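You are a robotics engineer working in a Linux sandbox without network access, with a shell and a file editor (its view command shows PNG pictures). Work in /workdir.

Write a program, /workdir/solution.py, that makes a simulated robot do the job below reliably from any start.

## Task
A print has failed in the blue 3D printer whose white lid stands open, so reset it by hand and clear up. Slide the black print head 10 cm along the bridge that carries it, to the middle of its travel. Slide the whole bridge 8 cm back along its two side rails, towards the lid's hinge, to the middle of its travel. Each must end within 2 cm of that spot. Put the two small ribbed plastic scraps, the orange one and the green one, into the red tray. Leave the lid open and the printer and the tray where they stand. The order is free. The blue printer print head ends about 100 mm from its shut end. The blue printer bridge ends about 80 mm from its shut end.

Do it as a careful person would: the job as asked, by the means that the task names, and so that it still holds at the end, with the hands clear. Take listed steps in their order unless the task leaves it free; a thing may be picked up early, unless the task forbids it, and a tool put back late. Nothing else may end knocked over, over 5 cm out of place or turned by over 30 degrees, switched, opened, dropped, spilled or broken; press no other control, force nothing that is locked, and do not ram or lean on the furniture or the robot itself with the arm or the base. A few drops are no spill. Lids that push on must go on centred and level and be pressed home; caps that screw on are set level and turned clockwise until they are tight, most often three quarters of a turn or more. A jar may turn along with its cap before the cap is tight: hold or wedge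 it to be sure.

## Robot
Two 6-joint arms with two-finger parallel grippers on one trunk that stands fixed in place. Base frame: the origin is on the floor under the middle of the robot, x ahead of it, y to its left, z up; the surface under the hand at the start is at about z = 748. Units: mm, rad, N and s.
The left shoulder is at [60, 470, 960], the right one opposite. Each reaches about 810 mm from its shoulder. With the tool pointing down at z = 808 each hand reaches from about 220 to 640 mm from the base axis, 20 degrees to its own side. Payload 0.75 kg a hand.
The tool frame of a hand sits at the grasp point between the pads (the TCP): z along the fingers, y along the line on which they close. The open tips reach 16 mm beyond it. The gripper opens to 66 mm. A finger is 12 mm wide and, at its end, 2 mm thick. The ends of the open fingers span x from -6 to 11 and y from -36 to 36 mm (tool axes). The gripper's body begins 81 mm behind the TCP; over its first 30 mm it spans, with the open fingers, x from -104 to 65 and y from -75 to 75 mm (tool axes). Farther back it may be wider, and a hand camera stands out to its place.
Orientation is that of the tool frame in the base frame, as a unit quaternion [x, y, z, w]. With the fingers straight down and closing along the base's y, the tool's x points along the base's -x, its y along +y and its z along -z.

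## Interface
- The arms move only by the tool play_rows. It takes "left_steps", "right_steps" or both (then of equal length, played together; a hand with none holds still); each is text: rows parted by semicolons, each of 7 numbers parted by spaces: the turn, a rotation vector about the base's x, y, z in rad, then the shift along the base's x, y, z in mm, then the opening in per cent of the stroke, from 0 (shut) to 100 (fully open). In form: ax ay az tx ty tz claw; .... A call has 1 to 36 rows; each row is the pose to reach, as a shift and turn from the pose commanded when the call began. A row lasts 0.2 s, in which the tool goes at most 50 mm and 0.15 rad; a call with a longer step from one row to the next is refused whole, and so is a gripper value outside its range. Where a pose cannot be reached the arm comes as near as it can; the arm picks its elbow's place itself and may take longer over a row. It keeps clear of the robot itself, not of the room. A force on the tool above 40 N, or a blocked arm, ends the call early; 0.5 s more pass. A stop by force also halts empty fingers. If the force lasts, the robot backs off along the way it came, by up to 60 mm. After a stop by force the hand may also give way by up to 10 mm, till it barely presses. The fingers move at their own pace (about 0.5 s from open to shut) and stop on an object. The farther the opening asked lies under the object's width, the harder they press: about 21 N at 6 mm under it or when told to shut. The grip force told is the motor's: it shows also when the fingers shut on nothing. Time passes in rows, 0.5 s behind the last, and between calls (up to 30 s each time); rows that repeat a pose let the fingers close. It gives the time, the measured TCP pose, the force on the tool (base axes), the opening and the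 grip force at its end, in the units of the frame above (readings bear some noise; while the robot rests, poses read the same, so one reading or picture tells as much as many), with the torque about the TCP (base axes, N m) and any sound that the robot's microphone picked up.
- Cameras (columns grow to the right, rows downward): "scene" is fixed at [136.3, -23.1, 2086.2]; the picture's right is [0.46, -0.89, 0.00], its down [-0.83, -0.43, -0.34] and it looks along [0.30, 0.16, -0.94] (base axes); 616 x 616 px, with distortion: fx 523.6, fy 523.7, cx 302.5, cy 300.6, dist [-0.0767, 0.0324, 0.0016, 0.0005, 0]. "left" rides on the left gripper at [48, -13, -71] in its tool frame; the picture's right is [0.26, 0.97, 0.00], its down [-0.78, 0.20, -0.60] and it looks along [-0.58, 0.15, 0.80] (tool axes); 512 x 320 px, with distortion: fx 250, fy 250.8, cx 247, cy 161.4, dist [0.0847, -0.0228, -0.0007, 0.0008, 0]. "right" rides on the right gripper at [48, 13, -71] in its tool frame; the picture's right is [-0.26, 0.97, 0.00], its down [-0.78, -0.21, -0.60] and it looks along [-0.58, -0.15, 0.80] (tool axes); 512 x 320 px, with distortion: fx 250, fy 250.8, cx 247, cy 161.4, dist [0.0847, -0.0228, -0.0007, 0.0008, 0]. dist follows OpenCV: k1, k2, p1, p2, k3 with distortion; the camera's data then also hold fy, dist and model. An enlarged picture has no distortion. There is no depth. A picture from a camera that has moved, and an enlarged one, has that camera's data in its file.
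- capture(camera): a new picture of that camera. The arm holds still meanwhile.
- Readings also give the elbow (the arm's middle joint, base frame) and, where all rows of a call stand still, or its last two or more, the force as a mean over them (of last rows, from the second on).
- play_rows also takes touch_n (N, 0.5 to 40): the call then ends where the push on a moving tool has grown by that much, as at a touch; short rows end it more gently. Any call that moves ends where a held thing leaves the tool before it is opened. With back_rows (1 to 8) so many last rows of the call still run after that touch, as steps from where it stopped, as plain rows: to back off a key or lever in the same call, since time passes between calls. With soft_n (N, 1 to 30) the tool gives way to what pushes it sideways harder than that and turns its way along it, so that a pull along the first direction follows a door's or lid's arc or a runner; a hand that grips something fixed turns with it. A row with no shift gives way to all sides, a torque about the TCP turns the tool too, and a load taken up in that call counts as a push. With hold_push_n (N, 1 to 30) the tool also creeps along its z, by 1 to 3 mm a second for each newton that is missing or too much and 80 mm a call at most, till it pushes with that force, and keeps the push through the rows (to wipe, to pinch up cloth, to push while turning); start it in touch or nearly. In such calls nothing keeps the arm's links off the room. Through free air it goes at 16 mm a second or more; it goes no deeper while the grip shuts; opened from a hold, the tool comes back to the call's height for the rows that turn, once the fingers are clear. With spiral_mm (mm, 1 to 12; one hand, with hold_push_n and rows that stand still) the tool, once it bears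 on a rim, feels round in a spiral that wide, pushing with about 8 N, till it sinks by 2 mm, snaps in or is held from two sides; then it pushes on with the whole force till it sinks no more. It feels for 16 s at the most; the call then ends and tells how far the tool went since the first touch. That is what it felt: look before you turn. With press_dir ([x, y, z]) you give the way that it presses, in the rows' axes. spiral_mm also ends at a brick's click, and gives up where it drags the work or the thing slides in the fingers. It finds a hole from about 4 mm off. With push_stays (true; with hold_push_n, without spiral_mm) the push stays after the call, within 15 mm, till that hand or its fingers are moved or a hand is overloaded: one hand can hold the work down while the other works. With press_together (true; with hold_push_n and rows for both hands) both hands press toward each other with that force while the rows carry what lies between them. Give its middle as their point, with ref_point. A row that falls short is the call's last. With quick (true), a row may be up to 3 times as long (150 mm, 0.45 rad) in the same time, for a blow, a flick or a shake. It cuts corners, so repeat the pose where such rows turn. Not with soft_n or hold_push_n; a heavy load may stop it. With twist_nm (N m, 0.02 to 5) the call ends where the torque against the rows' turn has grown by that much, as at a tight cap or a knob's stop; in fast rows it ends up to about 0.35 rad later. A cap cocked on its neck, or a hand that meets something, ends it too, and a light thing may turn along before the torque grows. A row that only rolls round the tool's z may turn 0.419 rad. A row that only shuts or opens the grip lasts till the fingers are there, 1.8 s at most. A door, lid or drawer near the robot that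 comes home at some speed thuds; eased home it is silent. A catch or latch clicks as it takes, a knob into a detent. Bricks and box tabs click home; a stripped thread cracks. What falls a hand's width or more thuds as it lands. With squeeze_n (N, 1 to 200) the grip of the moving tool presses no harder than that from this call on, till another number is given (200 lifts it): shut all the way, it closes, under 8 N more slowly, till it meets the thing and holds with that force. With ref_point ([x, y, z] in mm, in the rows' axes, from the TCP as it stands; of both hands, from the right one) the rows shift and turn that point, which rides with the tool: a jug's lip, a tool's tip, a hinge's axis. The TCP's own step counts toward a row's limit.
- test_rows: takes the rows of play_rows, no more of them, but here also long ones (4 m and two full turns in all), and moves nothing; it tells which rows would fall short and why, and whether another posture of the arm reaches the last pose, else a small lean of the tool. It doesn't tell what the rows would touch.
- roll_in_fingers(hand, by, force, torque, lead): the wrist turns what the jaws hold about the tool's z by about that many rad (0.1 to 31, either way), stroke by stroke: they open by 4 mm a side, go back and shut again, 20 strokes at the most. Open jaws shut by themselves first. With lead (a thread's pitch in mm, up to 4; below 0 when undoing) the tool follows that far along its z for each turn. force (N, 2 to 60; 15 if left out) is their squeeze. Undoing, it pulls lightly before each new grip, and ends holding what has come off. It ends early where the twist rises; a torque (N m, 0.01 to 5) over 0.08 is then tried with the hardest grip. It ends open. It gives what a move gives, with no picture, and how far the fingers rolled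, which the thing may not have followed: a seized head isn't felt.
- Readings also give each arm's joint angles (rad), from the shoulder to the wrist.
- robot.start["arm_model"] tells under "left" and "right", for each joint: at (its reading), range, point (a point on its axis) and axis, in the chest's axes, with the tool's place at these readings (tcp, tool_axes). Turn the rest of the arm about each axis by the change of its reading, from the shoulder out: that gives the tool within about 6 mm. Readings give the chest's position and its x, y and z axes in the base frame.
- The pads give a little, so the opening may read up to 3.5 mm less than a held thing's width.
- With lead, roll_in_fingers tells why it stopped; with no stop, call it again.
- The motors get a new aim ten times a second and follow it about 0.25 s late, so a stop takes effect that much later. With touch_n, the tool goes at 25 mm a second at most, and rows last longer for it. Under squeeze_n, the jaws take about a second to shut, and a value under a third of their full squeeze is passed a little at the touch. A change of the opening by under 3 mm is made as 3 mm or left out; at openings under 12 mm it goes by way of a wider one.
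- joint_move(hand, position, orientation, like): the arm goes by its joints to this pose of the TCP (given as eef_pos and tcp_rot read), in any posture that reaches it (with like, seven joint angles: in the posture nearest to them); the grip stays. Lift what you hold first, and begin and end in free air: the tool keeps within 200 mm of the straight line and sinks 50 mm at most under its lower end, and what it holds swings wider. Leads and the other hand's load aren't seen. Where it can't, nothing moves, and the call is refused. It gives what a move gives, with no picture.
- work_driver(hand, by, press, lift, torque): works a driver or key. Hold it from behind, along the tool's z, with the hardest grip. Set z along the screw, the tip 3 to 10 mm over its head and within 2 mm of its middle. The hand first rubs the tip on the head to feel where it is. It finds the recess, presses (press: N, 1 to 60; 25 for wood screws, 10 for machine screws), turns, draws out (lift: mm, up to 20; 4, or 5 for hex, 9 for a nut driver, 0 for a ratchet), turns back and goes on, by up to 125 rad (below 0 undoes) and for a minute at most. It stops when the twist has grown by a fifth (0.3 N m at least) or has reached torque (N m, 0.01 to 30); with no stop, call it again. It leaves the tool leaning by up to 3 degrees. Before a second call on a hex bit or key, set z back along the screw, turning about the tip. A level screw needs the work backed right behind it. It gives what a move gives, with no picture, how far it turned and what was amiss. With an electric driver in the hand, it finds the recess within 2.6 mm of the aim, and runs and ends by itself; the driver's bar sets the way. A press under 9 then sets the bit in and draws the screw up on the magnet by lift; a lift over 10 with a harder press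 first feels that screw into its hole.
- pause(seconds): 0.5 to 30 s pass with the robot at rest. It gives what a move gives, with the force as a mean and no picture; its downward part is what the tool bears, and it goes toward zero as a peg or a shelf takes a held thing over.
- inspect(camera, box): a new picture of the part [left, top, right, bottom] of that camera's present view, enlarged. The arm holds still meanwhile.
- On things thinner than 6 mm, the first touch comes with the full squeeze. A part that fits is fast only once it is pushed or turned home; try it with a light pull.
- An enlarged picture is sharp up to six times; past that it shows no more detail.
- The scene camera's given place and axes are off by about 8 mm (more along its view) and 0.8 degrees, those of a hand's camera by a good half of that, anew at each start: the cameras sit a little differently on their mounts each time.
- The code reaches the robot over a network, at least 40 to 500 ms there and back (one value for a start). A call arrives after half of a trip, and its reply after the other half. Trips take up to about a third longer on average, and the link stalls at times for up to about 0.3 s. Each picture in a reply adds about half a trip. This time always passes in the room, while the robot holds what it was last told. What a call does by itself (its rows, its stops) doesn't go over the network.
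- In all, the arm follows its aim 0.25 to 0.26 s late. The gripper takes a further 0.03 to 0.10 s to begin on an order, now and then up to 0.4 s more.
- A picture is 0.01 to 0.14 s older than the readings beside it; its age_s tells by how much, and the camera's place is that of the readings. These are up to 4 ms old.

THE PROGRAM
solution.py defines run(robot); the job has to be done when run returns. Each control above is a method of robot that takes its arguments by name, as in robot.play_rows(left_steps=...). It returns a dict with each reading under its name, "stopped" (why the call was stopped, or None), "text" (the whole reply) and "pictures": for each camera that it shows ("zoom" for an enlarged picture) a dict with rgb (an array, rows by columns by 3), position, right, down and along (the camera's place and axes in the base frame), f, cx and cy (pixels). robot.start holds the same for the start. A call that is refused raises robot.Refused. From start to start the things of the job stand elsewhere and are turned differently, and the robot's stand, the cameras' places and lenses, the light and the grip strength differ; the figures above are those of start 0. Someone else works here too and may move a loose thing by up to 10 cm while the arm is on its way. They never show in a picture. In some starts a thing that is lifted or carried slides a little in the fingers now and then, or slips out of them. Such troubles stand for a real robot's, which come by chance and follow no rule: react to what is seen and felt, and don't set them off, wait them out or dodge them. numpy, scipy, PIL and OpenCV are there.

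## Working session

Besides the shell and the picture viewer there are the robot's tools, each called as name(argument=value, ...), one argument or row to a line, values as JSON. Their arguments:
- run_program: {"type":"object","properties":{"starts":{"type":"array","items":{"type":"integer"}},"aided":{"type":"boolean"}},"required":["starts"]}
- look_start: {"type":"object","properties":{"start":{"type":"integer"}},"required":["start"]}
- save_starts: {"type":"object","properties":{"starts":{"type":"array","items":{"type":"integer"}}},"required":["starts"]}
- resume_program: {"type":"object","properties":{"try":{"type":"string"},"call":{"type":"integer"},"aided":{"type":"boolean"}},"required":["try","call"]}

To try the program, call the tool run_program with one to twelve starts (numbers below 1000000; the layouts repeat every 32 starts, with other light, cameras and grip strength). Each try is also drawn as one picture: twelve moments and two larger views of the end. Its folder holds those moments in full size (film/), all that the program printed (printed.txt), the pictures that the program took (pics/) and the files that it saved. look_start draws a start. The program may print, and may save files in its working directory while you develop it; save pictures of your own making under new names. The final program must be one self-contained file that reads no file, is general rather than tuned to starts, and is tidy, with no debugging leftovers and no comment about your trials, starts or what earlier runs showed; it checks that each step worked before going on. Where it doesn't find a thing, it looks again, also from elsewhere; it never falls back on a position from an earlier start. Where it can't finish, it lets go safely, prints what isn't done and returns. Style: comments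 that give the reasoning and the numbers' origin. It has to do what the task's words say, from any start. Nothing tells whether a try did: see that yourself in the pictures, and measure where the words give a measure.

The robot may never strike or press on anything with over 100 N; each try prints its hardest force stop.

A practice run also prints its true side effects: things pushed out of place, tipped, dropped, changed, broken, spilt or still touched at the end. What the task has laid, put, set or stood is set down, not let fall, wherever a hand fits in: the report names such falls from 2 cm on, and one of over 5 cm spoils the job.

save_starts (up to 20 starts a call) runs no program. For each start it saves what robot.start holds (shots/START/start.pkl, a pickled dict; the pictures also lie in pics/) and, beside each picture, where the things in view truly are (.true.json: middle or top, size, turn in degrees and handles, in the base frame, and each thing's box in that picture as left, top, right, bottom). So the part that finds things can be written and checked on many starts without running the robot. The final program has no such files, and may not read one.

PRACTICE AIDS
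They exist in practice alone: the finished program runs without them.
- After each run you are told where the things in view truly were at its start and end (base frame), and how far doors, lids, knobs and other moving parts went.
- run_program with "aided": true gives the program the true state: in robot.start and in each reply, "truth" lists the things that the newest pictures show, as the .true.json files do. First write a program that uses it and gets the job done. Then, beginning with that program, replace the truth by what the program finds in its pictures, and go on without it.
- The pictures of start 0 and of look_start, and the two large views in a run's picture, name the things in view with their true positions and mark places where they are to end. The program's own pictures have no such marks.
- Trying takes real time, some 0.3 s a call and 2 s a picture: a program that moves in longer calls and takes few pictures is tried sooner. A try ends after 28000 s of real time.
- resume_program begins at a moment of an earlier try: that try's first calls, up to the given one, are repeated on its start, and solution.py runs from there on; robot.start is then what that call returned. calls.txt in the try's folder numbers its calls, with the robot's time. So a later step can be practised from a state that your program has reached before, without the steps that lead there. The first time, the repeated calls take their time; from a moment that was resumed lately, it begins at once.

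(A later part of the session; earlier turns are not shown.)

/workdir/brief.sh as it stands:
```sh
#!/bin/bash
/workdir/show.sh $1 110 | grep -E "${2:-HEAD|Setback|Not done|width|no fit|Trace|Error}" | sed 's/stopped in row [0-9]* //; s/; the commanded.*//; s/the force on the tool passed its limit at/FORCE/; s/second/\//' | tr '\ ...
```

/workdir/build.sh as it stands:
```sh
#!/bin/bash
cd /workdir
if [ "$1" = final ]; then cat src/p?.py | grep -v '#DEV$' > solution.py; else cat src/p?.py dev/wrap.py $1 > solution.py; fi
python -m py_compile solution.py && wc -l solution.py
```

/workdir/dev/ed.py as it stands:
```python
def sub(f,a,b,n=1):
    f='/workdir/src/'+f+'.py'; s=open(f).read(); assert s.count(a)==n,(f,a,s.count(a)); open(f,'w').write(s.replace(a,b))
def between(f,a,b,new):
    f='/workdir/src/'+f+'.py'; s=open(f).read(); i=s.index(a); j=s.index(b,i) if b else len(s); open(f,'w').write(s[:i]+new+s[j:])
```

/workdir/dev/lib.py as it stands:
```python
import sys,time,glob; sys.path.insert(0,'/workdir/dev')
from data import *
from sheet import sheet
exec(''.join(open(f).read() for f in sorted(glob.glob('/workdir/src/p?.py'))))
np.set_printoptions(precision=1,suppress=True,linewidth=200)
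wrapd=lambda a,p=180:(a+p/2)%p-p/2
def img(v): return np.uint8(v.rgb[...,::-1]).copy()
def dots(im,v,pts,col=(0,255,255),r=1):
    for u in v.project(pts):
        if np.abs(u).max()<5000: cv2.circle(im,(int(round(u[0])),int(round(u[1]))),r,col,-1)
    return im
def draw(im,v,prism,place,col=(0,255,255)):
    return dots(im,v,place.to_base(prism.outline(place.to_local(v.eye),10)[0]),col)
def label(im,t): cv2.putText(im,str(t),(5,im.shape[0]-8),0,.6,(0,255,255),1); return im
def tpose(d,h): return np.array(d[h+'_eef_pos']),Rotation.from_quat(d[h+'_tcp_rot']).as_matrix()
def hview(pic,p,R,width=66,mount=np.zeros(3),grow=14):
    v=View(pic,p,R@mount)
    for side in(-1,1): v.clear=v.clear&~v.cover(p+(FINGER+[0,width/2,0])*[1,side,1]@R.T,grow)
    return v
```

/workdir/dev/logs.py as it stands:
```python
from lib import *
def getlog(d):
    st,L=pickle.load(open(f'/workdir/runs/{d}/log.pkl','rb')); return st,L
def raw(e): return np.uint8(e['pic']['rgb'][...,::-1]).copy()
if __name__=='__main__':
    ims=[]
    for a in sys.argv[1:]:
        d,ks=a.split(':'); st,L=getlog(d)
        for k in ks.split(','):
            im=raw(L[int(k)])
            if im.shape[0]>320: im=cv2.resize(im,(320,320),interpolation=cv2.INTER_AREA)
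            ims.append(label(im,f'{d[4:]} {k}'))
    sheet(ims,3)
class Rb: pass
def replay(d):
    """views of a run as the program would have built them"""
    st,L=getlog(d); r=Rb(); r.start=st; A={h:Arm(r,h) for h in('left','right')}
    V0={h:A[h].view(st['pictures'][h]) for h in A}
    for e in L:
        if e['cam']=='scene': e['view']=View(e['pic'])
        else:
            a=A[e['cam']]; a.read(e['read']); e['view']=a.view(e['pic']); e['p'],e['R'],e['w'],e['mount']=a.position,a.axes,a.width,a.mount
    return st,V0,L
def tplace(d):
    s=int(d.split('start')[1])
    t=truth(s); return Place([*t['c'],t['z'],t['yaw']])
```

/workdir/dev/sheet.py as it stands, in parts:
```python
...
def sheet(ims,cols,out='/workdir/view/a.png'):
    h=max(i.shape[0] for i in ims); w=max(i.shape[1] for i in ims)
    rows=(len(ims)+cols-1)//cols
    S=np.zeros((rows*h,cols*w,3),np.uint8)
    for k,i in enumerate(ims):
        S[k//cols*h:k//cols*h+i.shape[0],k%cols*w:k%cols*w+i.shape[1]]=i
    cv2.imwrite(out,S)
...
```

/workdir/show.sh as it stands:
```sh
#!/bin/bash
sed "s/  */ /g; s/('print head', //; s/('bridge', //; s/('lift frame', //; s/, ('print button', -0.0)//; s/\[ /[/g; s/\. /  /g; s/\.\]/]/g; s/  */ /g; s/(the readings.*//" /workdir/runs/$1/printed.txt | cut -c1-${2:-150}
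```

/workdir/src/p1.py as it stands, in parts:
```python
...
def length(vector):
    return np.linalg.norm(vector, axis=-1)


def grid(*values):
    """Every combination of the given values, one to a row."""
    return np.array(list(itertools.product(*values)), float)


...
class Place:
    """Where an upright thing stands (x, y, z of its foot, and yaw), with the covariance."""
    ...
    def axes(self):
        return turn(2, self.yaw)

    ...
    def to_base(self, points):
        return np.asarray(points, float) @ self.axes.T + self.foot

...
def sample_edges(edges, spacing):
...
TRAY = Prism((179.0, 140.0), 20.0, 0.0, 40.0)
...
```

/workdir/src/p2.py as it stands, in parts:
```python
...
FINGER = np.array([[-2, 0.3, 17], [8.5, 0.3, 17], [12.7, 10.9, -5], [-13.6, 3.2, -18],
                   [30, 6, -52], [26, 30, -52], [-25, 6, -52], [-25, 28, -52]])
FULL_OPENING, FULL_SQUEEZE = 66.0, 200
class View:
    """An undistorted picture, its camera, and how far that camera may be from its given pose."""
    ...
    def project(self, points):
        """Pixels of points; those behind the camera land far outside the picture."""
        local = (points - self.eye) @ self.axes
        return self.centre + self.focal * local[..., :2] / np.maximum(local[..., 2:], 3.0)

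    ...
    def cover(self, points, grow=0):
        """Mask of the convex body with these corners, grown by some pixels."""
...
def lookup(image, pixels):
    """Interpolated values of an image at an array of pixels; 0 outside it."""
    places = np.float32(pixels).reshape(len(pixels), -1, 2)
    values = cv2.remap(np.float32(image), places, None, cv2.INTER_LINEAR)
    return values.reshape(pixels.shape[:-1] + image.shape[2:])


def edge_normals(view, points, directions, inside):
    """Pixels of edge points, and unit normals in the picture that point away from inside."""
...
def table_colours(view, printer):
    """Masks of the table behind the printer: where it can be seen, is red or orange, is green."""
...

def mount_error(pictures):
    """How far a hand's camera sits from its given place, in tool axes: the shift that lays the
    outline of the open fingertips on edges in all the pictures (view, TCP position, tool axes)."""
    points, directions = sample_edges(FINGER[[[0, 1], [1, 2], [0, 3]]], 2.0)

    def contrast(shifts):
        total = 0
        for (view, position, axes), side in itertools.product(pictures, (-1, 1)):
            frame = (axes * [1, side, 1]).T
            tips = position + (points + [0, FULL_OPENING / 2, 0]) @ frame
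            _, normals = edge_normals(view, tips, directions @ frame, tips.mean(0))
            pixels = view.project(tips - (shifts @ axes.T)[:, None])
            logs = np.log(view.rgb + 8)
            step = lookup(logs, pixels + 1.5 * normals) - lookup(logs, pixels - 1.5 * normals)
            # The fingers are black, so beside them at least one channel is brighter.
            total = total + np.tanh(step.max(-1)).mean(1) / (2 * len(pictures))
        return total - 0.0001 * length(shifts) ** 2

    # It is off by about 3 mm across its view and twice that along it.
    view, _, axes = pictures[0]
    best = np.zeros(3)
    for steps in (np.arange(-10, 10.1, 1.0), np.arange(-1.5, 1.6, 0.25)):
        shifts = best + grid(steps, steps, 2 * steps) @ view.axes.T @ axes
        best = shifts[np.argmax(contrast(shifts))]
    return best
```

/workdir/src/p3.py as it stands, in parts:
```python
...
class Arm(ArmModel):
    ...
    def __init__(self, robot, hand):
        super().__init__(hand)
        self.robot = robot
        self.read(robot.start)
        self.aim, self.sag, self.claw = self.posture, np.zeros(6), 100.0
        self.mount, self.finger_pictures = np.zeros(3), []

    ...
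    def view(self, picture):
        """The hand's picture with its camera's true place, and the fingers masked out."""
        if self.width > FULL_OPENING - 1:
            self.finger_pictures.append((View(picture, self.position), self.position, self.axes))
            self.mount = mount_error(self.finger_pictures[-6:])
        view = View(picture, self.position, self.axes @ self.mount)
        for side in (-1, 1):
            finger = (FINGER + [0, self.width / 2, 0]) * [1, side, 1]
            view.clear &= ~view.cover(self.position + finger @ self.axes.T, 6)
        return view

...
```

```bash
cd /workdir/dev && python - <<'EOF'
from ed import *
between('p2','def mount_error',None,'''def mount_error(view, position, axes, brightness):
    """How far a hand's camera sits from its given place, in tool axes: the shift that lays the
    outline of the open black fingertips on the edges in a brightness image."""
    points, directions = sample_edges(FINGER[[[0, 1], [1, 2], [0, 3]]], 2.0)

    def contrast(shifts):
        total = 0
        for side in (-1, 1):
            frame = (axes * [1, side, 1]).T
            tips = position + (points + [0, FULL_OPENING / 2, 0]) @ frame
            _, normals = edge_normals(view, tips, directions @ frame, tips.mean(0))
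            pixels = view.project(tips - (shifts @ axes.T)[:, None])
            outside, inside = (lookup(brightness, pixels + gap * normals) for gap in (1.5, -1.5))
            total = total + np.tanh((outside - inside) / 50).mean(1) / 2
        return total - 0.0001 * length(shifts) ** 2

    # It is off by about 3 mm across its view and twice that along it.
    best = np.zeros(3)
    for steps in (np.arange(-12, 12.1, 1.0), np.arange(-1.5, 1.6, 0.25)):
        shifts = best + grid(steps, steps, 2 * steps) @ view.axes.T @ axes
        best = shifts[np.argmax(contrast(shifts))]
    return best
''')
sub('p3','''            self.finger_pictures.append((View(picture, self.position), self.position, self.axes))
            self.mount = mount_error(self.finger_pictures[-6:])
''','''            # Of all that the camera has shown so far, only the fingers have always been dark.
            view = View(picture, self.position)
            self.brightest = np.maximum(self.brightest, view.rgb.max(-1))
            self.mount = mount_error(view, self.position, self.axes, self.brightest)
''')
sub('p3','self.mount, self.finger_pictures = np.zeros(3), []','self.mount, self.brightest = np.zeros(3), 0.0')
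EOF
cd .. && ./build.sh; ./show.sh 016_start233 170 | awk '/scene/{f=1} f' | grep -B22 -A12 Setback;  ./show.sh 016_start241 170 | awk '/scene/{f=1} f' | grep -B12 -A3 Setback
```

```text
1286 solution.py
 #82 pic15 scene 
tray [625.5 -161.1 746 0.5]
orange [586.3 -171.2 753.6 92 ] [32 22 15] scale 0.96 misfit 0.050
green [356.6 -251.6 749.6 136 ] [32 22 15] scale 0.77 misfit 0.034
release right cost 0.79 [-0.7 18.3 6.9 1.2 32.3 0.6] bend 0.91 [15 163 214 12 69 22 17 19]
grasp left cost inf [2.5 -7.9 -25.1 -16.6 4.4 63 ]
grasp right cost 0.18 [0 0 3.2 0.2 -0.1 66 ]
grasp right cost 0.46 [3.4 -0 6.1 0 -0.1 66 ]
 #83 r pick to [349 -259 887] err [1.4 -7.7 -6.8] way ++-+-- lead [9 15 -18 -3 -2 6] F [-9 -7 1] w 65.9 bend 1.88
 #84 pic16 right 
green [362.5 -246.2 749.6 132 ] [32 22 15] scale 0.87 misfit 0.053 mount [4.3 3.7 -5.6]
grasp right cost 0.37 [3.5 0 5.8 0 0 66 ]
 #85 r pick to [360 -248 818] err [-1.2 0.5 -1 ] way ++---+ lead [5 13 -19 -5 -4 9] F [-8 -7 4] w 65.9 bend 1.88
 #86 pic17 right 
green [363.5 -243.6 749.6 136 ] [32 22 15] scale 0.92 misfit 0.055 mount [4.3 3.7 -5.6]
grasp right cost 0.38 [3.9 -0.2 5.6 -0.1 -0 66 ]
 #87 r settle to [362 -245 795] err [-0.3 1.3 -0.1] way -+-+-- lead [0 12 -18 -5 -4 1] F [-10 -6 4] w 65.9 bend 1.87
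 #88 r settle to [365 -242 773] err [1 0.5 -0 ] way ++---- lead [0 11 -18 -8 -1 3] F [-9 -7 5] w 65.9 bend 1.86
 #89 r lower to [365 -242 770] err [1.7 1.5 0.8] way ++++-+ lead [0 13 -16 -6 4 11] F [-4 -3 6] w 65.9 bend 1.86
 #90 r lower to [365 -242 767] err [1.8 1.5 -0.1] way +++--+ lead [0 9 -12 -10 5 10] F [-8 -5 5] w 65.9 bend 1.86
 #91 r lower to [365 -242 764] err [1.9 1.4 2.8] way +++--+ lead [1 17 -8 -9 2 8] F [0 0 12] w 65.9 bend 1.86
 #92 r lower to [365 -242 761] err [2.1 1.3 5.6] way +++--- lead [1 26 -6 -8 -1 0] F [0 1 24] w 65.7 bend 1.86
Setback: the scrap is not in the fingers
 #96 r settle to [368 -240 817] err [1.2 -0.6 -1.8] way ----++ lead [3 -28 -15 -10 7 16] F [0 0 -11] w 65.9 bend 1.84
 #97 r park to [192 -470 1137] err [-2.2 -0.8 5.9] way ----+- lead [-5 -11 -2 0 4 -3] F [3 1 -6] w 65.9 bend 1.69
 #98 pic18 scene 
tray [625.4 -160.9 745.9 1.1]
orange [586.3 -171 753.6 96 ] [32 22 15] scale 0.95 misfit 0.054
green [444.7 -208.5 749.6 128 ] [32 22 15] scale 0.78 misfit 0.033
release right cost 0.80 [-2.6 17.6 6 0.4 31.6 0.1] bend 0.91 [14 162 214 12 71 22 17 18]
grasp left cost inf [2.5 -7.9 -25.1 -16.6 4.4 63 ]
grasp right cost 0.18 [0 0 -0.2 -0.4 0 66 ]
grasp right cost 0.42 [3.9 -0.1 13.1 -0.2 0 66 ]
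 #99 r pick to [424 -224 885] err [-4.6 -5.2 -11.1] way ++-+-- lead [5 11 -24 -1 2 4] F [-10 -7 1] w 65.9 bend 1.67
 #100 pic19 right 
 #84 pic16 right 
green [437.2 -182.4 742.3 4 ] [32 22 15] scale 0.91 misfit 0.069 mount [-7.6 -3.3 2.6]
grasp right cost 0.26 [0.1 0.1 14.5 0 0 66 ]
 #85 r pick to [425 -183 809] err [-1 2.4 -0 ] way -+---+ lead [-7 0 -14 17 -1 -16] F [-12 -9 4] w 66.0 bend 1.58
 #86 pic17 right 
green [441.8 -184.3 742.3 4 ] [32 22 15] scale 1.02 misfit 0.033 mount [-7.5 -3.6 2.6]
grasp right cost 0.20 [0.6 -0.1 14.8 0 0 66 ]
 #87 r settle to [433 -183 788] err [-0.1 -1.3 0.6] way -+---- lead [-2 3 -19 12 -1 -9] F [-10 -7 3] w 66.0 bend 1.57
 #88 r settle to [442 -184 766] err [-0.6 1 -1 ] way -+---+ lead [-2 3 -23 10 6 -2] F [-12 -8 5] w 66.0 bend 1.54
 #89 r lower to [442 -184 763] err [0.2 0.6 0.5] way -+--++ lead [-2 5 -25 11 15 -9] F [-11 -9 3] w 66.0 bend 1.54
 #90 r lower to [442 -184 760] err [0.8 0.4 1.9] way -+---- lead [-2 7 -21 14 3 -14] F [-12 -11 6] w 66.0 bend 1.54
 #91 r lower to [442 -184 757] err [1.9 1.3 4.5] way -+++-- lead [-2 12 -11 13 7 -11] F [2 2 8] w 65.6 bend 1.54
Setback: the scrap is not in the fingers
 #95 r settle to [444 -183 811] err [0.2 0.8 0.5] way +--++- lead [-1 -30 -20 14 11 -17] F [0 -2 -8] w 66.0 bend 1.52
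 #96 r park to [192 -470 1137] err [-7.1 2.1 9 ] way ----+- lead [4 0 -1 -1 -5 5] F [1 2 -10] w 66.0 bend 1.69
 #97 pic18 scene 
```

run_program(
  starts=[244,246,247,248,249,250,251,252,256,257,260,261],
  aided=true,
)

```text
start 244: the program ran to its end; ended at 273 s after 140 calls; force stops 0; side effects: none; picture: runs/017_start244/film.png
truly, at the start (base frame, mm): blue printer print head middle [668.0, 468.0, 1082.0], slid to 0.0 (shut 0.0, open 200.0); blue printer bridge middle [539.0, 471.0, 1087.0], slid to 160.0 (shut 0.0, open 165.0); support scrap middle [450.0, 130.0, 764.0], turned 7.0 degrees; reject tray middle [568.0, -15.0, 776.0], turned -6.0 degrees; support scrap middle [348.0, -13.0, 764.0], turned 165.0 degrees
truly, at the end (base frame, mm): blue printer print head middle [568.0, 393.0, 1080.0], slid to 95.7 (shut 0.0, open 200.0); blue printer bridge middle [534.0, 390.0, 1086.0], slid to 78.8 (shut 0.0, open 165.0); support scrap middle [450.0, 130.0, 764.0], turned 7.0 degrees; reject tray middle [568.0, -15.0, 776.0], turned -6.0 degrees; support scrap middle [555.0, -41.0, 768.0], turned 155.0 degrees; filament spool middle [370.0, 393.0, 902.0], turned -93.0 degrees
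truly, parts that move: blue printer print head slides from 0 (shut) to 200 (open) mm: 0 at the start, 0 to 95.7 on the way, 95.7 at the end; blue printer bridge slides from 0 (shut) to 165 (open) mm: 160 at the start, 75.5 to 160 on the way, 78.8 at the end; blue printer door turns from 0 (shut) to 110 (open) degrees: 0 at the start, 0 to 0 on the way, 0 at the end; blue printer lift frame slides from 0 (shut) to 144 (open) mm: 0.4 at the start, 0.4 to 1.8 on the way, 1.8 at the end; blue printer lid turns from 0 (shut) to 100 (open) degrees: 100 at the start, 100 to 100 on the way, 100 at the end

start 246: the program ran to its end; ended at 250 s after 141 calls; force stops 0; side effects: none; picture: runs/017_start246/film.png
truly, at the start (base frame, mm): blue printer print head middle [662.0, 313.0, 1074.0], slid to 0.0 (shut 0.0, open 200.0); blue printer bridge middle [534.0, 303.0, 1079.0], slid to 160.0 (shut 0.0, open 165.0); support scrap middle [482.0, -100.0, 755.0], turned 53.0 degrees; reject tray middle [623.0, -170.0, 768.0], turned -11.0 degrees; support scrap middle [454.0, -158.0, 755.0], turned 172.0 degrees; blue printer door middle [507.0, 377.0, 983.0], turned to 0.0 degrees (shut 0.0, open 110.0); blue printer power switch middle [390.0, 374.0, 856.0], turned to -12.0 degrees (shut -12.0, open 12.0); filament spool middle [373.0, 209.0, 894.0], turned -88.0 degrees; blue printer level button middle [535.0, 377.0, 858.0], slid to -0.0 (shut 0.0, open 3.0); blue printer load button middle [577.0, 378.0, 858.0], slid to -0.0 (shut 0.0, open 3.0); blue printer lift frame middle [578.0, 151.0, 1077.0], slid to 0.4 (shut 0.0, open 144.0); build plate middle [575.0, 233.0, 898.0], turned -178.0 degrees
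truly, at the end (base frame, mm): blue printer print head middle [567.0, 229.0, 1072.0], slid to 98.4 (shut 0.0, open 200.0); blue printer bridge middle [537.0, 223.0, 1078.0], slid to 79.9 (shut 0.0, open 165.0); support scrap middle [623.0, -161.0, 759.0], turned 18.0 degrees; reject tray middle [624.0, -170.0, 768.0], turned -11.0 degrees; support scrap middle [582.0, -144.0, 759.0], turned 176.0 degrees; filament spool middle [373.0, 209.0, 894.0], turned -88.0 degrees; blue printer door middle [507.0, 377.0, 983.0], turned to 0.0 degrees (shut 0.0, open 110.0)
truly, parts that move: blue printer print head slides from 0 (shut) to 200 (open) mm: 0 at the start, 0 to 101.1 on the way, 98.4 at the end; blue printer bridge slides from 0 (shut) to 165 (open) mm: 160 at the start, 79.9 to 160 on the way, 79.9 at the end; blue printer door turns from 0 (shut) to 110 (open) degrees: 0 at the start, 0 to 0 on the way, 0 at the end; blue printer power switch turns from -12 (shut) to 12 (open) degrees: -12 at the start, -12 to -12 on the way, -12 at the end; blue printer level button slides from 0 (shut) to 3 (open) mm: -0 at the start, -0 to -0 on the way, -0 at the end; blue printer load button slides from 0 (shut) to 3 (open) mm: -0 at the start, -0 to -0 on the way, -0 at the end; blue printer lift frame slides from 0 (shut) to 144 (open) mm: 0.4 at the start, 0.4 to 1.7 on the way, 1.7 at the end; blue printer lid turns from 0 (shut) to 100 (open) degrees: 100 at the start, 100 to 100 on the way, 100 at the end

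start 247: the program ran to its end; ended at 178 s after 121 calls; force stops 0; side effects: none; picture: runs/017_start247/film.png
truly, at the start (base frame, mm): blue printer print head middle [670.0, 580.0, 1067.0], slid to 0.0 (shut 0.0, open 200.0); blue printer bridge middle [541.0, 571.0, 1073.0], slid to 160.0 (shut 0.0, open 165.0); support scrap middle [397.0, -8.0, 750.0], turned -17.0 degrees; reject tray middle [599.0, 68.0, 762.0], turned -152.0 degrees; support scrap middle [444.0, 172.0, 750.0], turned 34.0 degrees; blue printer lid middle [545.0, 275.0, 1260.0], turned to 100.0 degrees (shut 0.0, open 100.0); filament spool middle [380.0, 479.0, 888.0], turned -88.0 degrees; blue printer lift frame middle [585.0, 419.0, 1071.0], slid to 0.4 (shut 0.0, open 144.0)
truly, at the end (base frame, mm): blue printer print head middle [572.0, 498.0, 1066.0], slid to 101.1 (shut 0.0, open 200.0); blue printer bridge middle [544.0, 492.0, 1072.0], slid to 81.4 (shut 0.0, open 165.0); support scrap middle [568.0, 41.0, 754.0], turned 23.0 degrees; reject tray middle [599.0, 68.0, 762.0], turned -151.0 degrees; support scrap middle [606.0, 58.0, 754.0], turned 31.0 degrees; filament spool middle [380.0, 479.0, 888.0], turned -88.0 degrees
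truly, parts that move: blue printer print head slides from 0 (shut) to 200 (open) mm: 0 at the start, 0 to 104.3 on the way, 101.1 at the end; blue printer bridge slides from 0 (shut) to 165 (open) mm: 160 at the start, 80.7 to 160 on the way, 81.4 at the end; blue printer lid turns from 0 (shut) to 100 (open) degrees: 100 at the start, 100 to 100 on the way, 100 at the end; blue printer lift frame slides from 0 (shut) to 144 (open) mm: 0.4 at the start, 0.4 to 1.6 on the way, 1.6 at the end; blue printer door turns from 0 (shut) to 110 (open) degrees: 0 at the start, 0 to 0 on the way, 0 at the end

start 248: the program ran to its end; ended at 262 s after 152 calls; force stops 0; side effects: none; picture: runs/017_start248/film.png
truly, at the start (base frame, mm): blue printer print head middle [676.0, 272.0, 1077.0], slid to 0.0 (shut 0.0, open 200.0); blue printer bridge middle [547.0, 266.0, 1083.0], slid to 160.0 (shut 0.0, open 165.0); support scrap middle [406.0, -125.0, 759.0], turned 155.0 degrees; reject tray middle [623.0, -219.0, 771.0], turned 3.0 degrees; support scrap middle [484.0, -253.0, 759.0], turned 124.0 degrees
truly, at the end (base frame, mm): blue printer print head middle [578.0, 188.0, 1075.0], slid to 99.2 (shut 0.0, open 200.0); blue printer bridge middle [548.0, 183.0, 1081.0], slid to 76.9 (shut 0.0, open 165.0); support scrap middle [595.0, -229.0, 763.0], turned -176.0 degrees; reject tray middle [627.0, -218.0, 771.0], turned 3.0 degrees; support scrap middle [627.0, -207.0, 763.0], turned 117.0 degrees; filament spool middle [384.0, 176.0, 898.0], turned -89.0 degrees; blue printer door middle [523.0, 340.0, 986.0], turned to 0.0 degrees (shut 0.0, open 110.0)
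truly, parts that move: blue printer print head slides from 0 (shut) to 200 (open) mm: 0 at the start, 0 to 99.3 on the way, 99.2 at the end; blue printer bridge slides from 0 (shut) to 165 (open) mm: 160 at the start, 76.9 to 160 on the way, 76.9 at the end; blue printer door turns from 0 (shut) to 110 (open) degrees: 0 at the start, 0 to 0 on the way, 0 at the end; blue printer lift frame slides from 0 (shut) to 144 (open) mm: 0.4 at the start, 0.4 to 2.3 on the way, 2.3 at the end; blue printer lid turns from 0 (shut) to 100 (open) degrees: 100 at the start, 100 to 100 on the way, 100 at the end; blue printer power switch turns from -12 (shut) to 12 (open) degrees: -12 at the start, -12 to -12 on the way, -12 at the end

start 249: the program ran to its end; ended at 176 s after 123 calls; force stops 0; side effects: none; picture: runs/017_start249/film.png
truly, at the start (base frame, mm): blue printer print head middle [659.0, 329.0, 1071.0], slid to 0.0 (shut 0.0, open 200.0); blue printer bridge middle [531.0, 316.0, 1077.0], slid to 160.0 (shut 0.0, open 165.0); support scrap middle [375.0, -278.0, 754.0], turned 123.0 degrees; reject tray middle [669.0, -110.0, 766.0], turned -147.0 degrees; support scrap middle [524.0, -245.0, 754.0], turned 141.0 degrees
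truly, at the end (base frame, mm): blue printer print head middle [566.0, 243.0, 1070.0], slid to 98.2 (shut 0.0, open 200.0); blue printer bridge middle [536.0, 236.0, 1076.0], slid to 80.4 (shut 0.0, open 165.0); support scrap middle [650.0, -121.0, 758.0], turned 124.0 degrees; reject tray middle [668.0, -112.0, 766.0], turned -148.0 degrees; support scrap middle [625.0, -162.0, 758.0], turned 112.0 degrees; filament spool middle [373.0, 218.0, 892.0], turned -86.0 degrees; blue printer door middle [502.0, 389.0, 981.0], turned to 0.0 degrees (shut 0.0, open 110.0)
truly, parts that move: blue printer print head slides from 0 (shut) to 200 (open) mm: 0 at the start, 0 to 101 on the way, 98.2 at the end; blue printer bridge slides from 0 (shut) to 165 (open) mm: 160 at the start, 80.4 to 160 on the way, 80.4 at the end; blue printer door turns from 0 (shut) to 110 (open) degrees: 0 at the start, 0 to 0 on the way, 0 at the end; blue printer lift frame slides from 0 (shut) to 144 (open) mm: 0.4 at the start, 0.4 to 1.7 on the way, 1.7 at the end; blue printer lid turns from 0 (shut) to 100 (open) degrees: 100 at the start, 100 to 100 on the way, 100 at the end; blue printer power switch turns from -12 (shut) to 12 (open) degrees: -12 at the start, -12 to -12 on the way, -12 at the end

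start 250: the program ran to its end; ended at 191 s after 127 calls; force stops 0; side effects: none; picture: runs/017_start250/film.png
truly, at the start (base frame, mm): blue printer print head middle [678.0, 683.0, 1073.0], slid to 0.0 (shut 0.0, open 200.0); blue printer bridge middle [551.0, 665.0, 1078.0], slid to 160.0 (shut 0.0, open 165.0); support scrap middle [422.0, 123.0, 755.0], turned 156.0 degrees; reject tray middle [669.0, 202.0, 767.0], turned -74.0 degrees; support scrap middle [493.0, 10.0, 755.0], turned -107.0 degrees; blue printer door middle [519.0, 737.0, 982.0], turned to 0.0 degrees (shut 0.0, open 110.0); filament spool middle [397.0, 561.0, 893.0], turned -84.0 degrees
truly, at the end (base frame, mm): blue printer print head middle [590.0, 591.0, 1071.0], slid to 97.9 (shut 0.0, open 200.0); blue printer bridge middle [559.0, 583.0, 1077.0], slid to 77.8 (shut 0.0, open 165.0); support scrap middle [673.0, 170.0, 759.0], turned -161.0 degrees; reject tray middle [678.0, 203.0, 767.0], turned -72.0 degrees; support scrap middle [652.0, 231.0, 759.0], turned -57.0 degrees; filament spool middle [397.0, 561.0, 893.0], turned -84.0 degrees
truly, parts that move: blue printer print head slides from 0 (shut) to 200 (open) mm: 0 at the start, 0 to 97.9 on the way, 97.9 at the end; blue printer bridge slides from 0 (shut) to 165 (open) mm: 160 at the start, 69.3 to 160 on the way, 77.8 at the end; blue printer door turns from 0 (shut) to 110 (open) degrees: 0 at the start, 0 to 0 on the way, 0 at the end; blue printer lid turns from 0 (shut) to 100 (open) degrees: 100 at the start, 100 to 100 on the way, 100 at the end; blue printer lift frame slides from 0 (shut) to 144 (open) mm: 0.4 at the start, 0.4 to 1.5 on the way, 1.5 at the end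; blue printer power switch turns from -12 (shut) to 12 (open) degrees: -12 at the start, -12 to -12 on the way, -12 at the end

start 251: the program ran to its end; ended at 210 s after 128 calls; force stops 0; side effects: none; picture: runs/017_start251/film.png
truly, at the start (base frame, mm): blue printer print head middle [692.0, 495.0, 1071.0], slid to 0.0 (shut 0.0, open 200.0); blue printer bridge middle [563.0, 498.0, 1077.0], slid to 160.0 (shut 0.0, open 165.0); support scrap middle [329.0, 13.0, 753.0], turned -32.0 degrees; reject tray middle [599.0, -39.0, 766.0], turned -179.0 degrees; support scrap middle [402.0, -76.0, 753.0], turned 103.0 degrees; blue printer lid middle [538.0, 204.0, 1264.0], turned to 100.0 degrees (shut 0.0, open 100.0); blue printer lift frame middle [592.0, 343.0, 1074.0], slid to 0.4 (shut 0.0, open 144.0); filament spool middle [394.0, 422.0, 892.0], turned -94.0 degrees; blue printer door middle [545.0, 575.0, 981.0], turned to 0.0 degrees (shut 0.0, open 110.0)
truly, at the end (base frame, mm): blue printer print head middle [592.0, 425.0, 1070.0], slid to 96.0 (shut 0.0, open 200.0); blue printer bridge middle [558.0, 422.0, 1076.0], slid to 83.4 (shut 0.0, open 165.0); support scrap middle [565.0, -29.0, 757.0], turned 13.0 degrees; reject tray middle [602.0, -37.0, 766.0], turned -180.0 degrees; support scrap middle [617.0, -67.0, 757.0], turned 69.0 degrees; filament spool middle [394.0, 422.0, 892.0], turned -94.0 degrees
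truly, parts that move: blue printer print head slides from 0 (shut) to 200 (open) mm: 0 at the start, 0 to 96 on the way, 96 at the end; blue printer bridge slides from 0 (shut) to 165 (open) mm: 160 at the start, 81.1 to 160 on the way, 83.4 at the end; blue printer lid turns from 0 (shut) to 100 (open) degrees: 100 at the start, 100 to 100 on the way, 100 at the end; blue printer lift frame slides from 0 (shut) to 144 (open) mm: 0.4 at the start, 0.4 to 1.6 on the way, 1.6 at the end; blue printer door turns from 0 (shut) to 110 (open) degrees: 0 at the start, 0 to 0 on the way, 0 at the end

start 252: the simulator could not run this start; take another

start 256: the program ran to its end; ended at 176 s after 136 calls; force stops 0; side effects: none; picture: runs/017_start256/film.png
truly, at the start (base frame, mm): blue printer print head middle [673.0, 471.0, 1074.0], slid to 0.0 (shut 0.0, open 200.0); blue printer bridge middle [544.0, 465.0, 1080.0], slid to 160.0 (shut 0.0, open 165.0); support scrap middle [344.0, -41.0, 756.0], turned 154.0 degrees; reject tray middle [566.0, -50.0, 768.0], turned 104.0 degrees; support scrap middle [509.0, -195.0, 756.0], turned -116.0 degrees; blue printer door middle [520.0, 540.0, 983.0], turned to 0.0 degrees (shut 0.0, open 110.0)
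truly, at the end (base frame, mm): blue printer print head middle [581.0, 395.0, 1073.0], slid to 93.3 (shut 0.0, open 200.0); blue printer bridge middle [545.0, 390.0, 1079.0], slid to 84.2 (shut 0.0, open 165.0); support scrap middle [565.0, -75.0, 760.0], turned -157.0 degrees; reject tray middle [568.0, -48.0, 768.0], turned 104.0 degrees; support scrap middle [545.0, -21.0, 760.0], turned -141.0 degrees; filament spool middle [381.0, 376.0, 894.0], turned -89.0 degrees
truly, parts that move: blue printer print head slides from 0 (shut) to 200 (open) mm: 0 at the start, 0 to 93.3 on the way, 93.3 at the end; blue printer bridge slides from 0 (shut) to 165 (open) mm: 160 at the start, 80.7 to 160 on the way, 84.2 at the end; blue printer door turns from 0 (shut) to 110 (open) degrees: 0 at the start, 0 to 0 on the way, 0 at the end; blue printer lid turns from 0 (shut) to 100 (open) degrees: 100 at the start, 100 to 100 on the way, 100 at the end; blue printer lift frame slides from 0 (shut) to 144 (open) mm: 0.4 at the start, 0.4 to 1.3 on the way, 1.3 at the end

start 257: the program ran to its end; ended at 200 s after 131 calls; force stops 0; side effects: none; picture: runs/017_start257/film.png
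truly, at the start (base frame, mm): blue printer print head middle [664.0, 295.0, 1084.0], slid to 0.0 (shut 0.0, open 200.0); blue printer bridge middle [535.0, 281.0, 1090.0], slid to 160.0 (shut 0.0, open 165.0); support scrap middle [399.0, -270.0, 766.0], turned -11.0 degrees; reject tray middle [625.0, -221.0, 778.0], turned 161.0 degrees; support scrap middle [349.0, -213.0, 766.0], turned 161.0 degrees; blue printer door middle [507.0, 355.0, 993.0], turned to 0.0 degrees (shut 0.0, open 110.0); blue printer power switch middle [389.0, 348.0, 866.0], turned to -12.0 degrees (shut -12.0, open 12.0); blue printer print button middle [492.0, 352.0, 868.0], slid to -0.0 (shut 0.0, open 3.0); blue printer level button middle [534.0, 355.0, 868.0], slid to -0.0 (shut 0.0, open 3.0); filament spool middle [378.0, 183.0, 904.0], turned -86.0 degrees; blue printer load button middle [576.0, 358.0, 868.0], slid to -0.0 (shut 0.0, open 3.0); blue printer lift frame middle [585.0, 131.0, 1087.0], slid to 0.4 (shut 0.0, open 144.0)
truly, at the end (base frame, mm): blue printer print head middle [572.0, 209.0, 1082.0], slid to 97.5 (shut 0.0, open 200.0); blue printer bridge middle [541.0, 202.0, 1088.0], slid to 80.2 (shut 0.0, open 165.0); support scrap middle [598.0, -205.0, 770.0], turned 17.0 degrees; reject tray middle [627.0, -220.0, 778.0], turned 161.0 degrees; support scrap middle [657.0, -216.0, 770.0], turned -169.0 degrees; filament spool middle [378.0, 183.0, 904.0], turned -86.0 degrees; blue printer door middle [507.0, 355.0, 993.0], turned to 0.0 degrees (shut 0.0, open 110.0)
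truly, parts that move: blue printer print head slides from 0 (shut) to 200 (open) mm: 0 at the start, 0 to 99.9 on the way, 97.5 at the end; blue printer bridge slides from 0 (shut) to 165 (open) mm: 160 at the start, 80.2 to 160 on the way, 80.2 at the end; blue printer door turns from 0 (shut) to 110 (open) degrees: 0 at the start, 0 to 0 on the way, 0 at the end; blue printer power switch turns from -12 (shut) to 12 (open) degrees: -12 at the start, -12 to -12 on the way, -12 at the end; blue printer print button slides from 0 (shut) to 3 (open) mm: -0 at the start, -0 to -0 on the way, -0 at the end; blue printer level button slides from 0 (shut) to 3 (open) mm: -0 at the start, -0 to -0 on the way, -0 at the end; blue printer load button slides from 0 (shut) to 3 (open) mm: -0 at the start, -0 to -0 on the way, -0 at the end; blue printer lift frame slides from 0 (shut) to 144 (open) mm: 0.4 at the start, 0.4 to 1.7 on the way, 1.7 at the end

start 260: the program ran to its end; ended at 161 s after 117 calls; force stops 0; side effects: none; picture: runs/017_start260/film.png
truly, at the start (base frame, mm): blue printer print head middle [682.0, 594.0, 1082.0], slid to 0.0 (shut 0.0, open 200.0); blue printer bridge middle [553.0, 582.0, 1088.0], slid to 160.0 (shut 0.0, open 165.0); support scrap middle [367.0, 64.0, 764.0], turned 53.0 degrees; reject tray middle [650.0, 107.0, 776.0], turned 106.0 degrees; support scrap middle [464.0, 72.0, 764.0], turned -82.0 degrees; blue printer power switch middle [408.0, 650.0, 864.0], turned to -12.0 degrees (shut -12.0, open 12.0); blue printer door middle [526.0, 655.0, 991.0], turned to 0.0 degrees (shut 0.0, open 110.0)
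truly, at the end (base frame, mm): blue printer print head middle [590.0, 510.0, 1081.0], slid to 96.3 (shut 0.0, open 200.0); blue printer bridge middle [558.0, 504.0, 1086.0], slid to 81.9 (shut 0.0, open 165.0); support scrap middle [609.0, 131.0, 768.0], turned 3.0 degrees; reject tray middle [650.0, 107.0, 776.0], turned 106.0 degrees; support scrap middle [634.0, 74.0, 768.0], turned -87.0 degrees; filament spool middle [395.0, 485.0, 902.0], turned -87.0 degrees
truly, parts that move: blue printer print head slides from 0 (shut) to 200 (open) mm: 0 at the start, 0 to 96.3 on the way, 96.3 at the end; blue printer bridge slides from 0 (shut) to 165 (open) mm: 160 at the start, 81.9 to 160.7 on the way, 81.9 at the end; blue printer power switch turns from -12 (shut) to 12 (open) degrees: -12 at the start, -12 to -12 on the way, -12 at the end; blue printer door turns from 0 (shut) to 110 (open) degrees: 0 at the start, 0 to 0 on the way, 0 at the end; blue printer lid turns from 0 (shut) to 100 (open) degrees: 100 at the start, 100 to 100 on the way, 100 at the end; blue printer lift frame slides from 0 (shut) to 144 (open) mm: 0.4 at the start, 0.4 to 1.6 on the way, 1.6 at the end

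start 261: the program ran to its end; ended at 276 s after 165 calls; force stops 1, the hardest at 40 N; side effects: none; picture: runs/017_start261/film.png
truly, at the start (base frame, mm): blue printer print head middle [680.0, 250.0, 1073.0], slid to 0.0 (shut 0.0, open 200.0); blue printer bridge middle [551.0, 248.0, 1079.0], slid to 160.0 (shut 0.0, open 165.0); support scrap middle [374.0, -151.0, 755.0], turned 58.0 degrees; reject tray middle [598.0, -230.0, 768.0], turned -130.0 degrees; support scrap middle [359.0, -220.0, 755.0], turned -110.0 degrees; blue printer door middle [529.0, 323.0, 983.0], turned to 0.0 degrees (shut 0.0, open 110.0); blue printer power switch middle [412.0, 327.0, 855.0], turned to -12.0 degrees (shut -12.0, open 12.0); filament spool middle [386.0, 163.0, 894.0], turned -91.0 degrees
truly, at the end (base frame, mm): blue printer print head middle [577.0, 175.0, 1069.0], slid to 101.8 (shut 0.0, open 200.0); blue printer bridge middle [550.0, 171.0, 1075.0], slid to 83.1 (shut 0.0, open 165.0); support scrap middle [601.0, -231.0, 759.0], turned 28.0 degrees; reject tray middle [600.0, -230.0, 768.0], turned -130.0 degrees; support scrap middle [550.0, -264.0, 759.0], turned -134.0 degrees; filament spool middle [386.0, 163.0, 894.0], turned -91.0 degrees
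truly, parts that move: blue printer print head slides from 0 (shut) to 200 (open) mm: 0 at the start, 0 to 112.1 on the way, 101.8 at the end; blue printer bridge slides from 0 (shut) to 165 (open) mm: 160 at the start, 63.6 to 160 on the way, 83.1 at the end; blue printer door turns from 0 (shut) to 110 (open) degrees: 0 at the start, 0 to 0 on the way, 0 at the end; blue printer power switch turns from -12 (shut) to 12 (open) degrees: -12 at the start, -12 to -12 on the way, -12 at the end; blue printer lift frame slides from 0 (shut) to 144 (open) mm: 0.4 at the start, 0.4 to 4.4 on the way, 4.4 at the end; blue printer lid turns from 0 (shut) to 100 (open) degrees: 100 at the start, 100 to 100 on the way, 100 at the end
```

```bash
cd /workdir && for d in runs/017_*; do d=${d#runs/}; echo -n "$d: "; ./brief.sh $d "Setback|Not done|Nothing|no fit|Trace|Error"; done
```

```text
017_start244: Setback: the orange scrap is no longer there;Setback: the orange scrap is no longer there;Setback: the orange scrap is no longer there;Setback: the orange scrap is no longer there;Setback: the orange scrap is no longer there;Setback: the orange scrap is no longer there;Setback: the orange scrap is no longer there;Setback: the orange scrap is no longer there;Not done: the orange scrap is not in the tray.;
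017_start246: Setback: the green scrap is no longer there;
017_start247: 
017_start248: Setback: (left hand): the held thing left the tool;Setback: the bridge is not under the hand;Setback: the bridge is not under the hand;
017_start249: 
017_start250: 
017_start251: 
017_start256: 
017_start257: 
017_start260: 
017_start261: Setback: (left hand): FORCE 40 N ;Setback: (left hand): the held thing left the tool;
```

```bash
cd /workdir && ./show.sh 017_start244 170 | awk '/scene/{f=1} f' | head -24; cd dev; python logs.py 017_start244:10,11,13,27,28 017_start246:16
```

```text
 #57 pic9 scene 
 #58 pic10 scene 
tray [555.1 -17.9 752.8 -6.7]
green [332.6 -16.3 754 164 ] [32 22 15] scale 0.75 misfit 0.046
 #59 r look_down to [397 -16 1012] err [-1.4 -1.5 -13.2] way ++--++ lead [0 7 -29 1 9 0] F [-13 -24 -8] w 66.1 bend 0.68
 #60 pic11 right 
tray [568 -12.2 753.8 -6 ]
 #61 r look_down to [295 22 1039] err [0.3 1.6 -0.3] way ++-++- lead [2 2 -21 -1 10 -6] F [-12 -25 -12] w 66.1 bend 0.63
 #62 pic12 right 
tray [569.9 -14 753.7 173.4]
orange [452.6 133.5 754 16 ] [32 22 15] scale 0.87 misfit 0.065
release left cost 3.39 [49.9 9 23.6 40 47.7 -0.3] bend 0.76 [35 29 40 128 7 30 16 66]
release right cost 0.92 [13.4 17.8 9.3 10.2 31.3 -18.8] bend 0.80 [17 193 222 66 11 72 10 125]
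grasp left cost 0.38 [0 -0.1 44.4 -0 0 66 ]
grasp right cost 1.32 [0.4 11.4 52.4 5 -0 66 ]
grasp right cost 1.57 [1 13 52.3 3.4 -0.1 66 ]
 #63 r pick to [367 81 846] err [0.2 -1.1 0.2] way ++--++ lead [0 1 -22 -3 0 0] F [-5 -17 4] w 66.1 bend 1.21
 #64 pic13 right 
Setback: the orange scrap is no longer there
 #66 r park to [192 -470 1137] err [0 -0.3 5.2] way -+--+- lead [-1 15 -10 -3 5 3] F [-6 1 -12] w 66.1 bend 1.69
 #67 pic14 scene 
tray [554.5 -18 752.9 -6.4]
green [332 -16.3 754 164 ] [32 22 15] scale 0.75 misfit 0.045
 #68 r look_down to [336 26 1013] err [-1.9 -2.6 -11.8] way ++--+- lead [0 13 -39 5 17 -8] F [-10 -21 -7] w 66.1 bend 0.91
```

View /workdir/view/a.png

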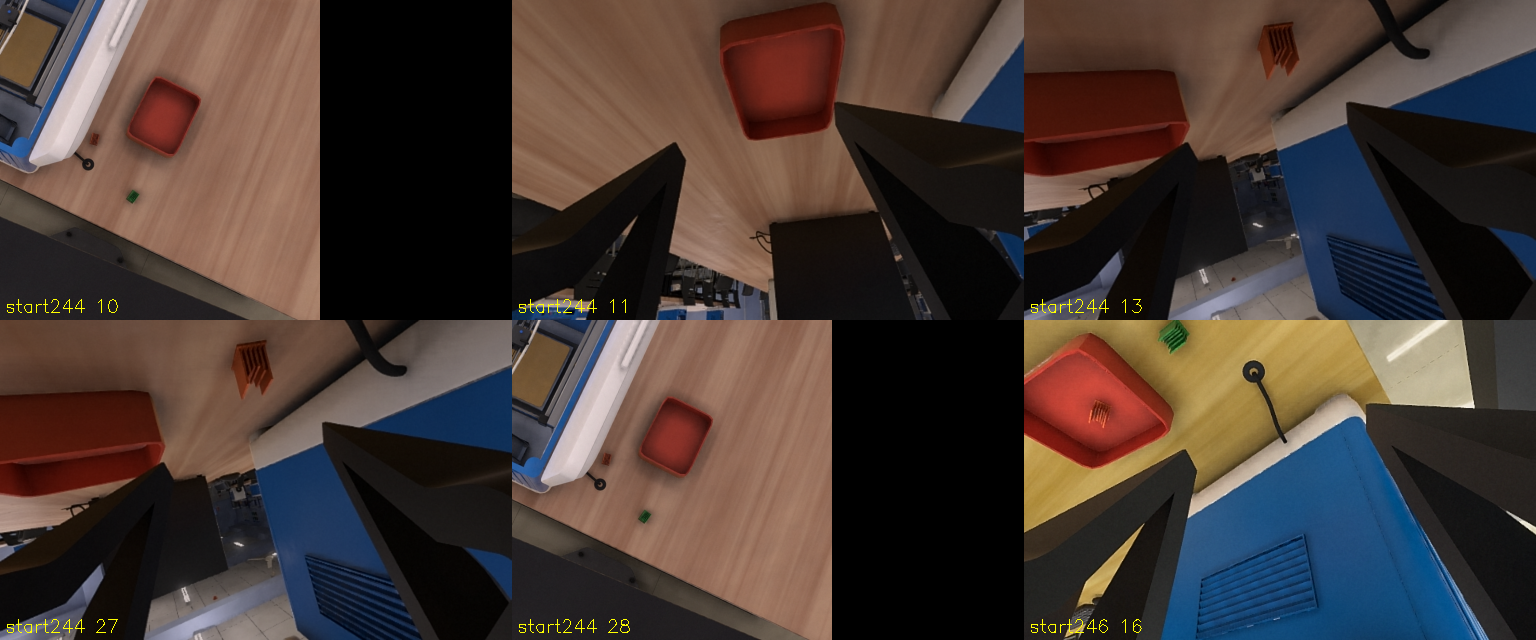

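```bash
cd /workdir/dev && cat >> logs.py <<'EOF'
def jobplace(e,k):
    d=e['job'][k]
    if d is None: return None
    p=Place(d['pose']); p.covariance=d['covariance']; return p
EOF
cat > t_scrap0.py <<'EOF'
from logs import *
st,V0,L=replay('017_start244'); ims=[]
print(L[13]['truth'][:3])
for k,c in ((10,(95*616/320,138*616/320)),(13,(255,48)),(27,(252,48)),(12,None)):
    e=L[k]; v=e['view']; P=jobplace(e,'printer'); T=jobplace(e,'tray') or jobplace(L[11],'tray')
    c=v.project(np.array([450,130,764.])) if c is None else np.array(c)*(v.rgb.shape[0]/616 if k==10 else 1)
    seen,red,green=table_colours(v,P); tp=red&v.cover(T.to_base(TRAY.corners))
    y=np.percentile(v.yellowness[tp],30); x0,y0=np.maximum(0,np.int32(c)-45); s=np.s_[y0:y0+90,x0:x0+90]
    print(k,v.rgb.shape,'tray y %.2f'%y,np.int32(100*np.percentile(v.yellowness[tp],[5,30,50,70,95])),'scrap y',np.int32(100*np.percentile(v.yellowness[s][red[s]],[10,50,90])),'r',np.int32(100*np.percentile(v.redness[s][red[s]],[10,50,90])))
    for im in (img(v),np.uint8(np.dstack([seen*100,255*(red&(v.yellowness>y+.17)),255*red]))): ims.append(cv2.resize(im[s],(360,360),interpolation=cv2.INTER_NEAREST))
sheet(ims,4)
EOF
python t_scrap0.py
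```

```text
[{'name': 'blue printer print head', 'centre': [568.0, 393.0, 1080.0], 'moves': 'slides', 'axis': [-1.0, 0.06, 0.0], 'now': 95.7, 'shut_open': [0.0, 200.0]}, {'name': 'blue printer bridge', 'centre': [534.0, 390.0, 1086.0], 'moves': 'slides', 'axis': [0.06, 1.0, 0.0], 'now': 78.8, 'shut_open': [0.0, 165.0]}, {'name': 'support scrap', 'centre': [450.0, 130.0, 764.0], 'size': [30.0, 21.0, 16.0], 'yaw': 7.0, 'tilt': 0, 'foot_top_z': [756.0, 772.0]}]
10 (616, 616, 3) tray y 0.16 [14 15 16 17 21] scrap y [25 30 36] r [58 71 77]
13 (320, 512, 3) tray y 0.43 [25 43 49 51 54] scrap y [38 54 65] r [ 71  81 102]
27 (320, 512, 3) tray y 0.45 [25 44 49 51 55] scrap y [40 53 69] r [ 70  80 102]
12 (320, 512, 3) tray y 0.26 [23 26 27 38 53] scrap y [42 61 70] r [63 82 95]
```

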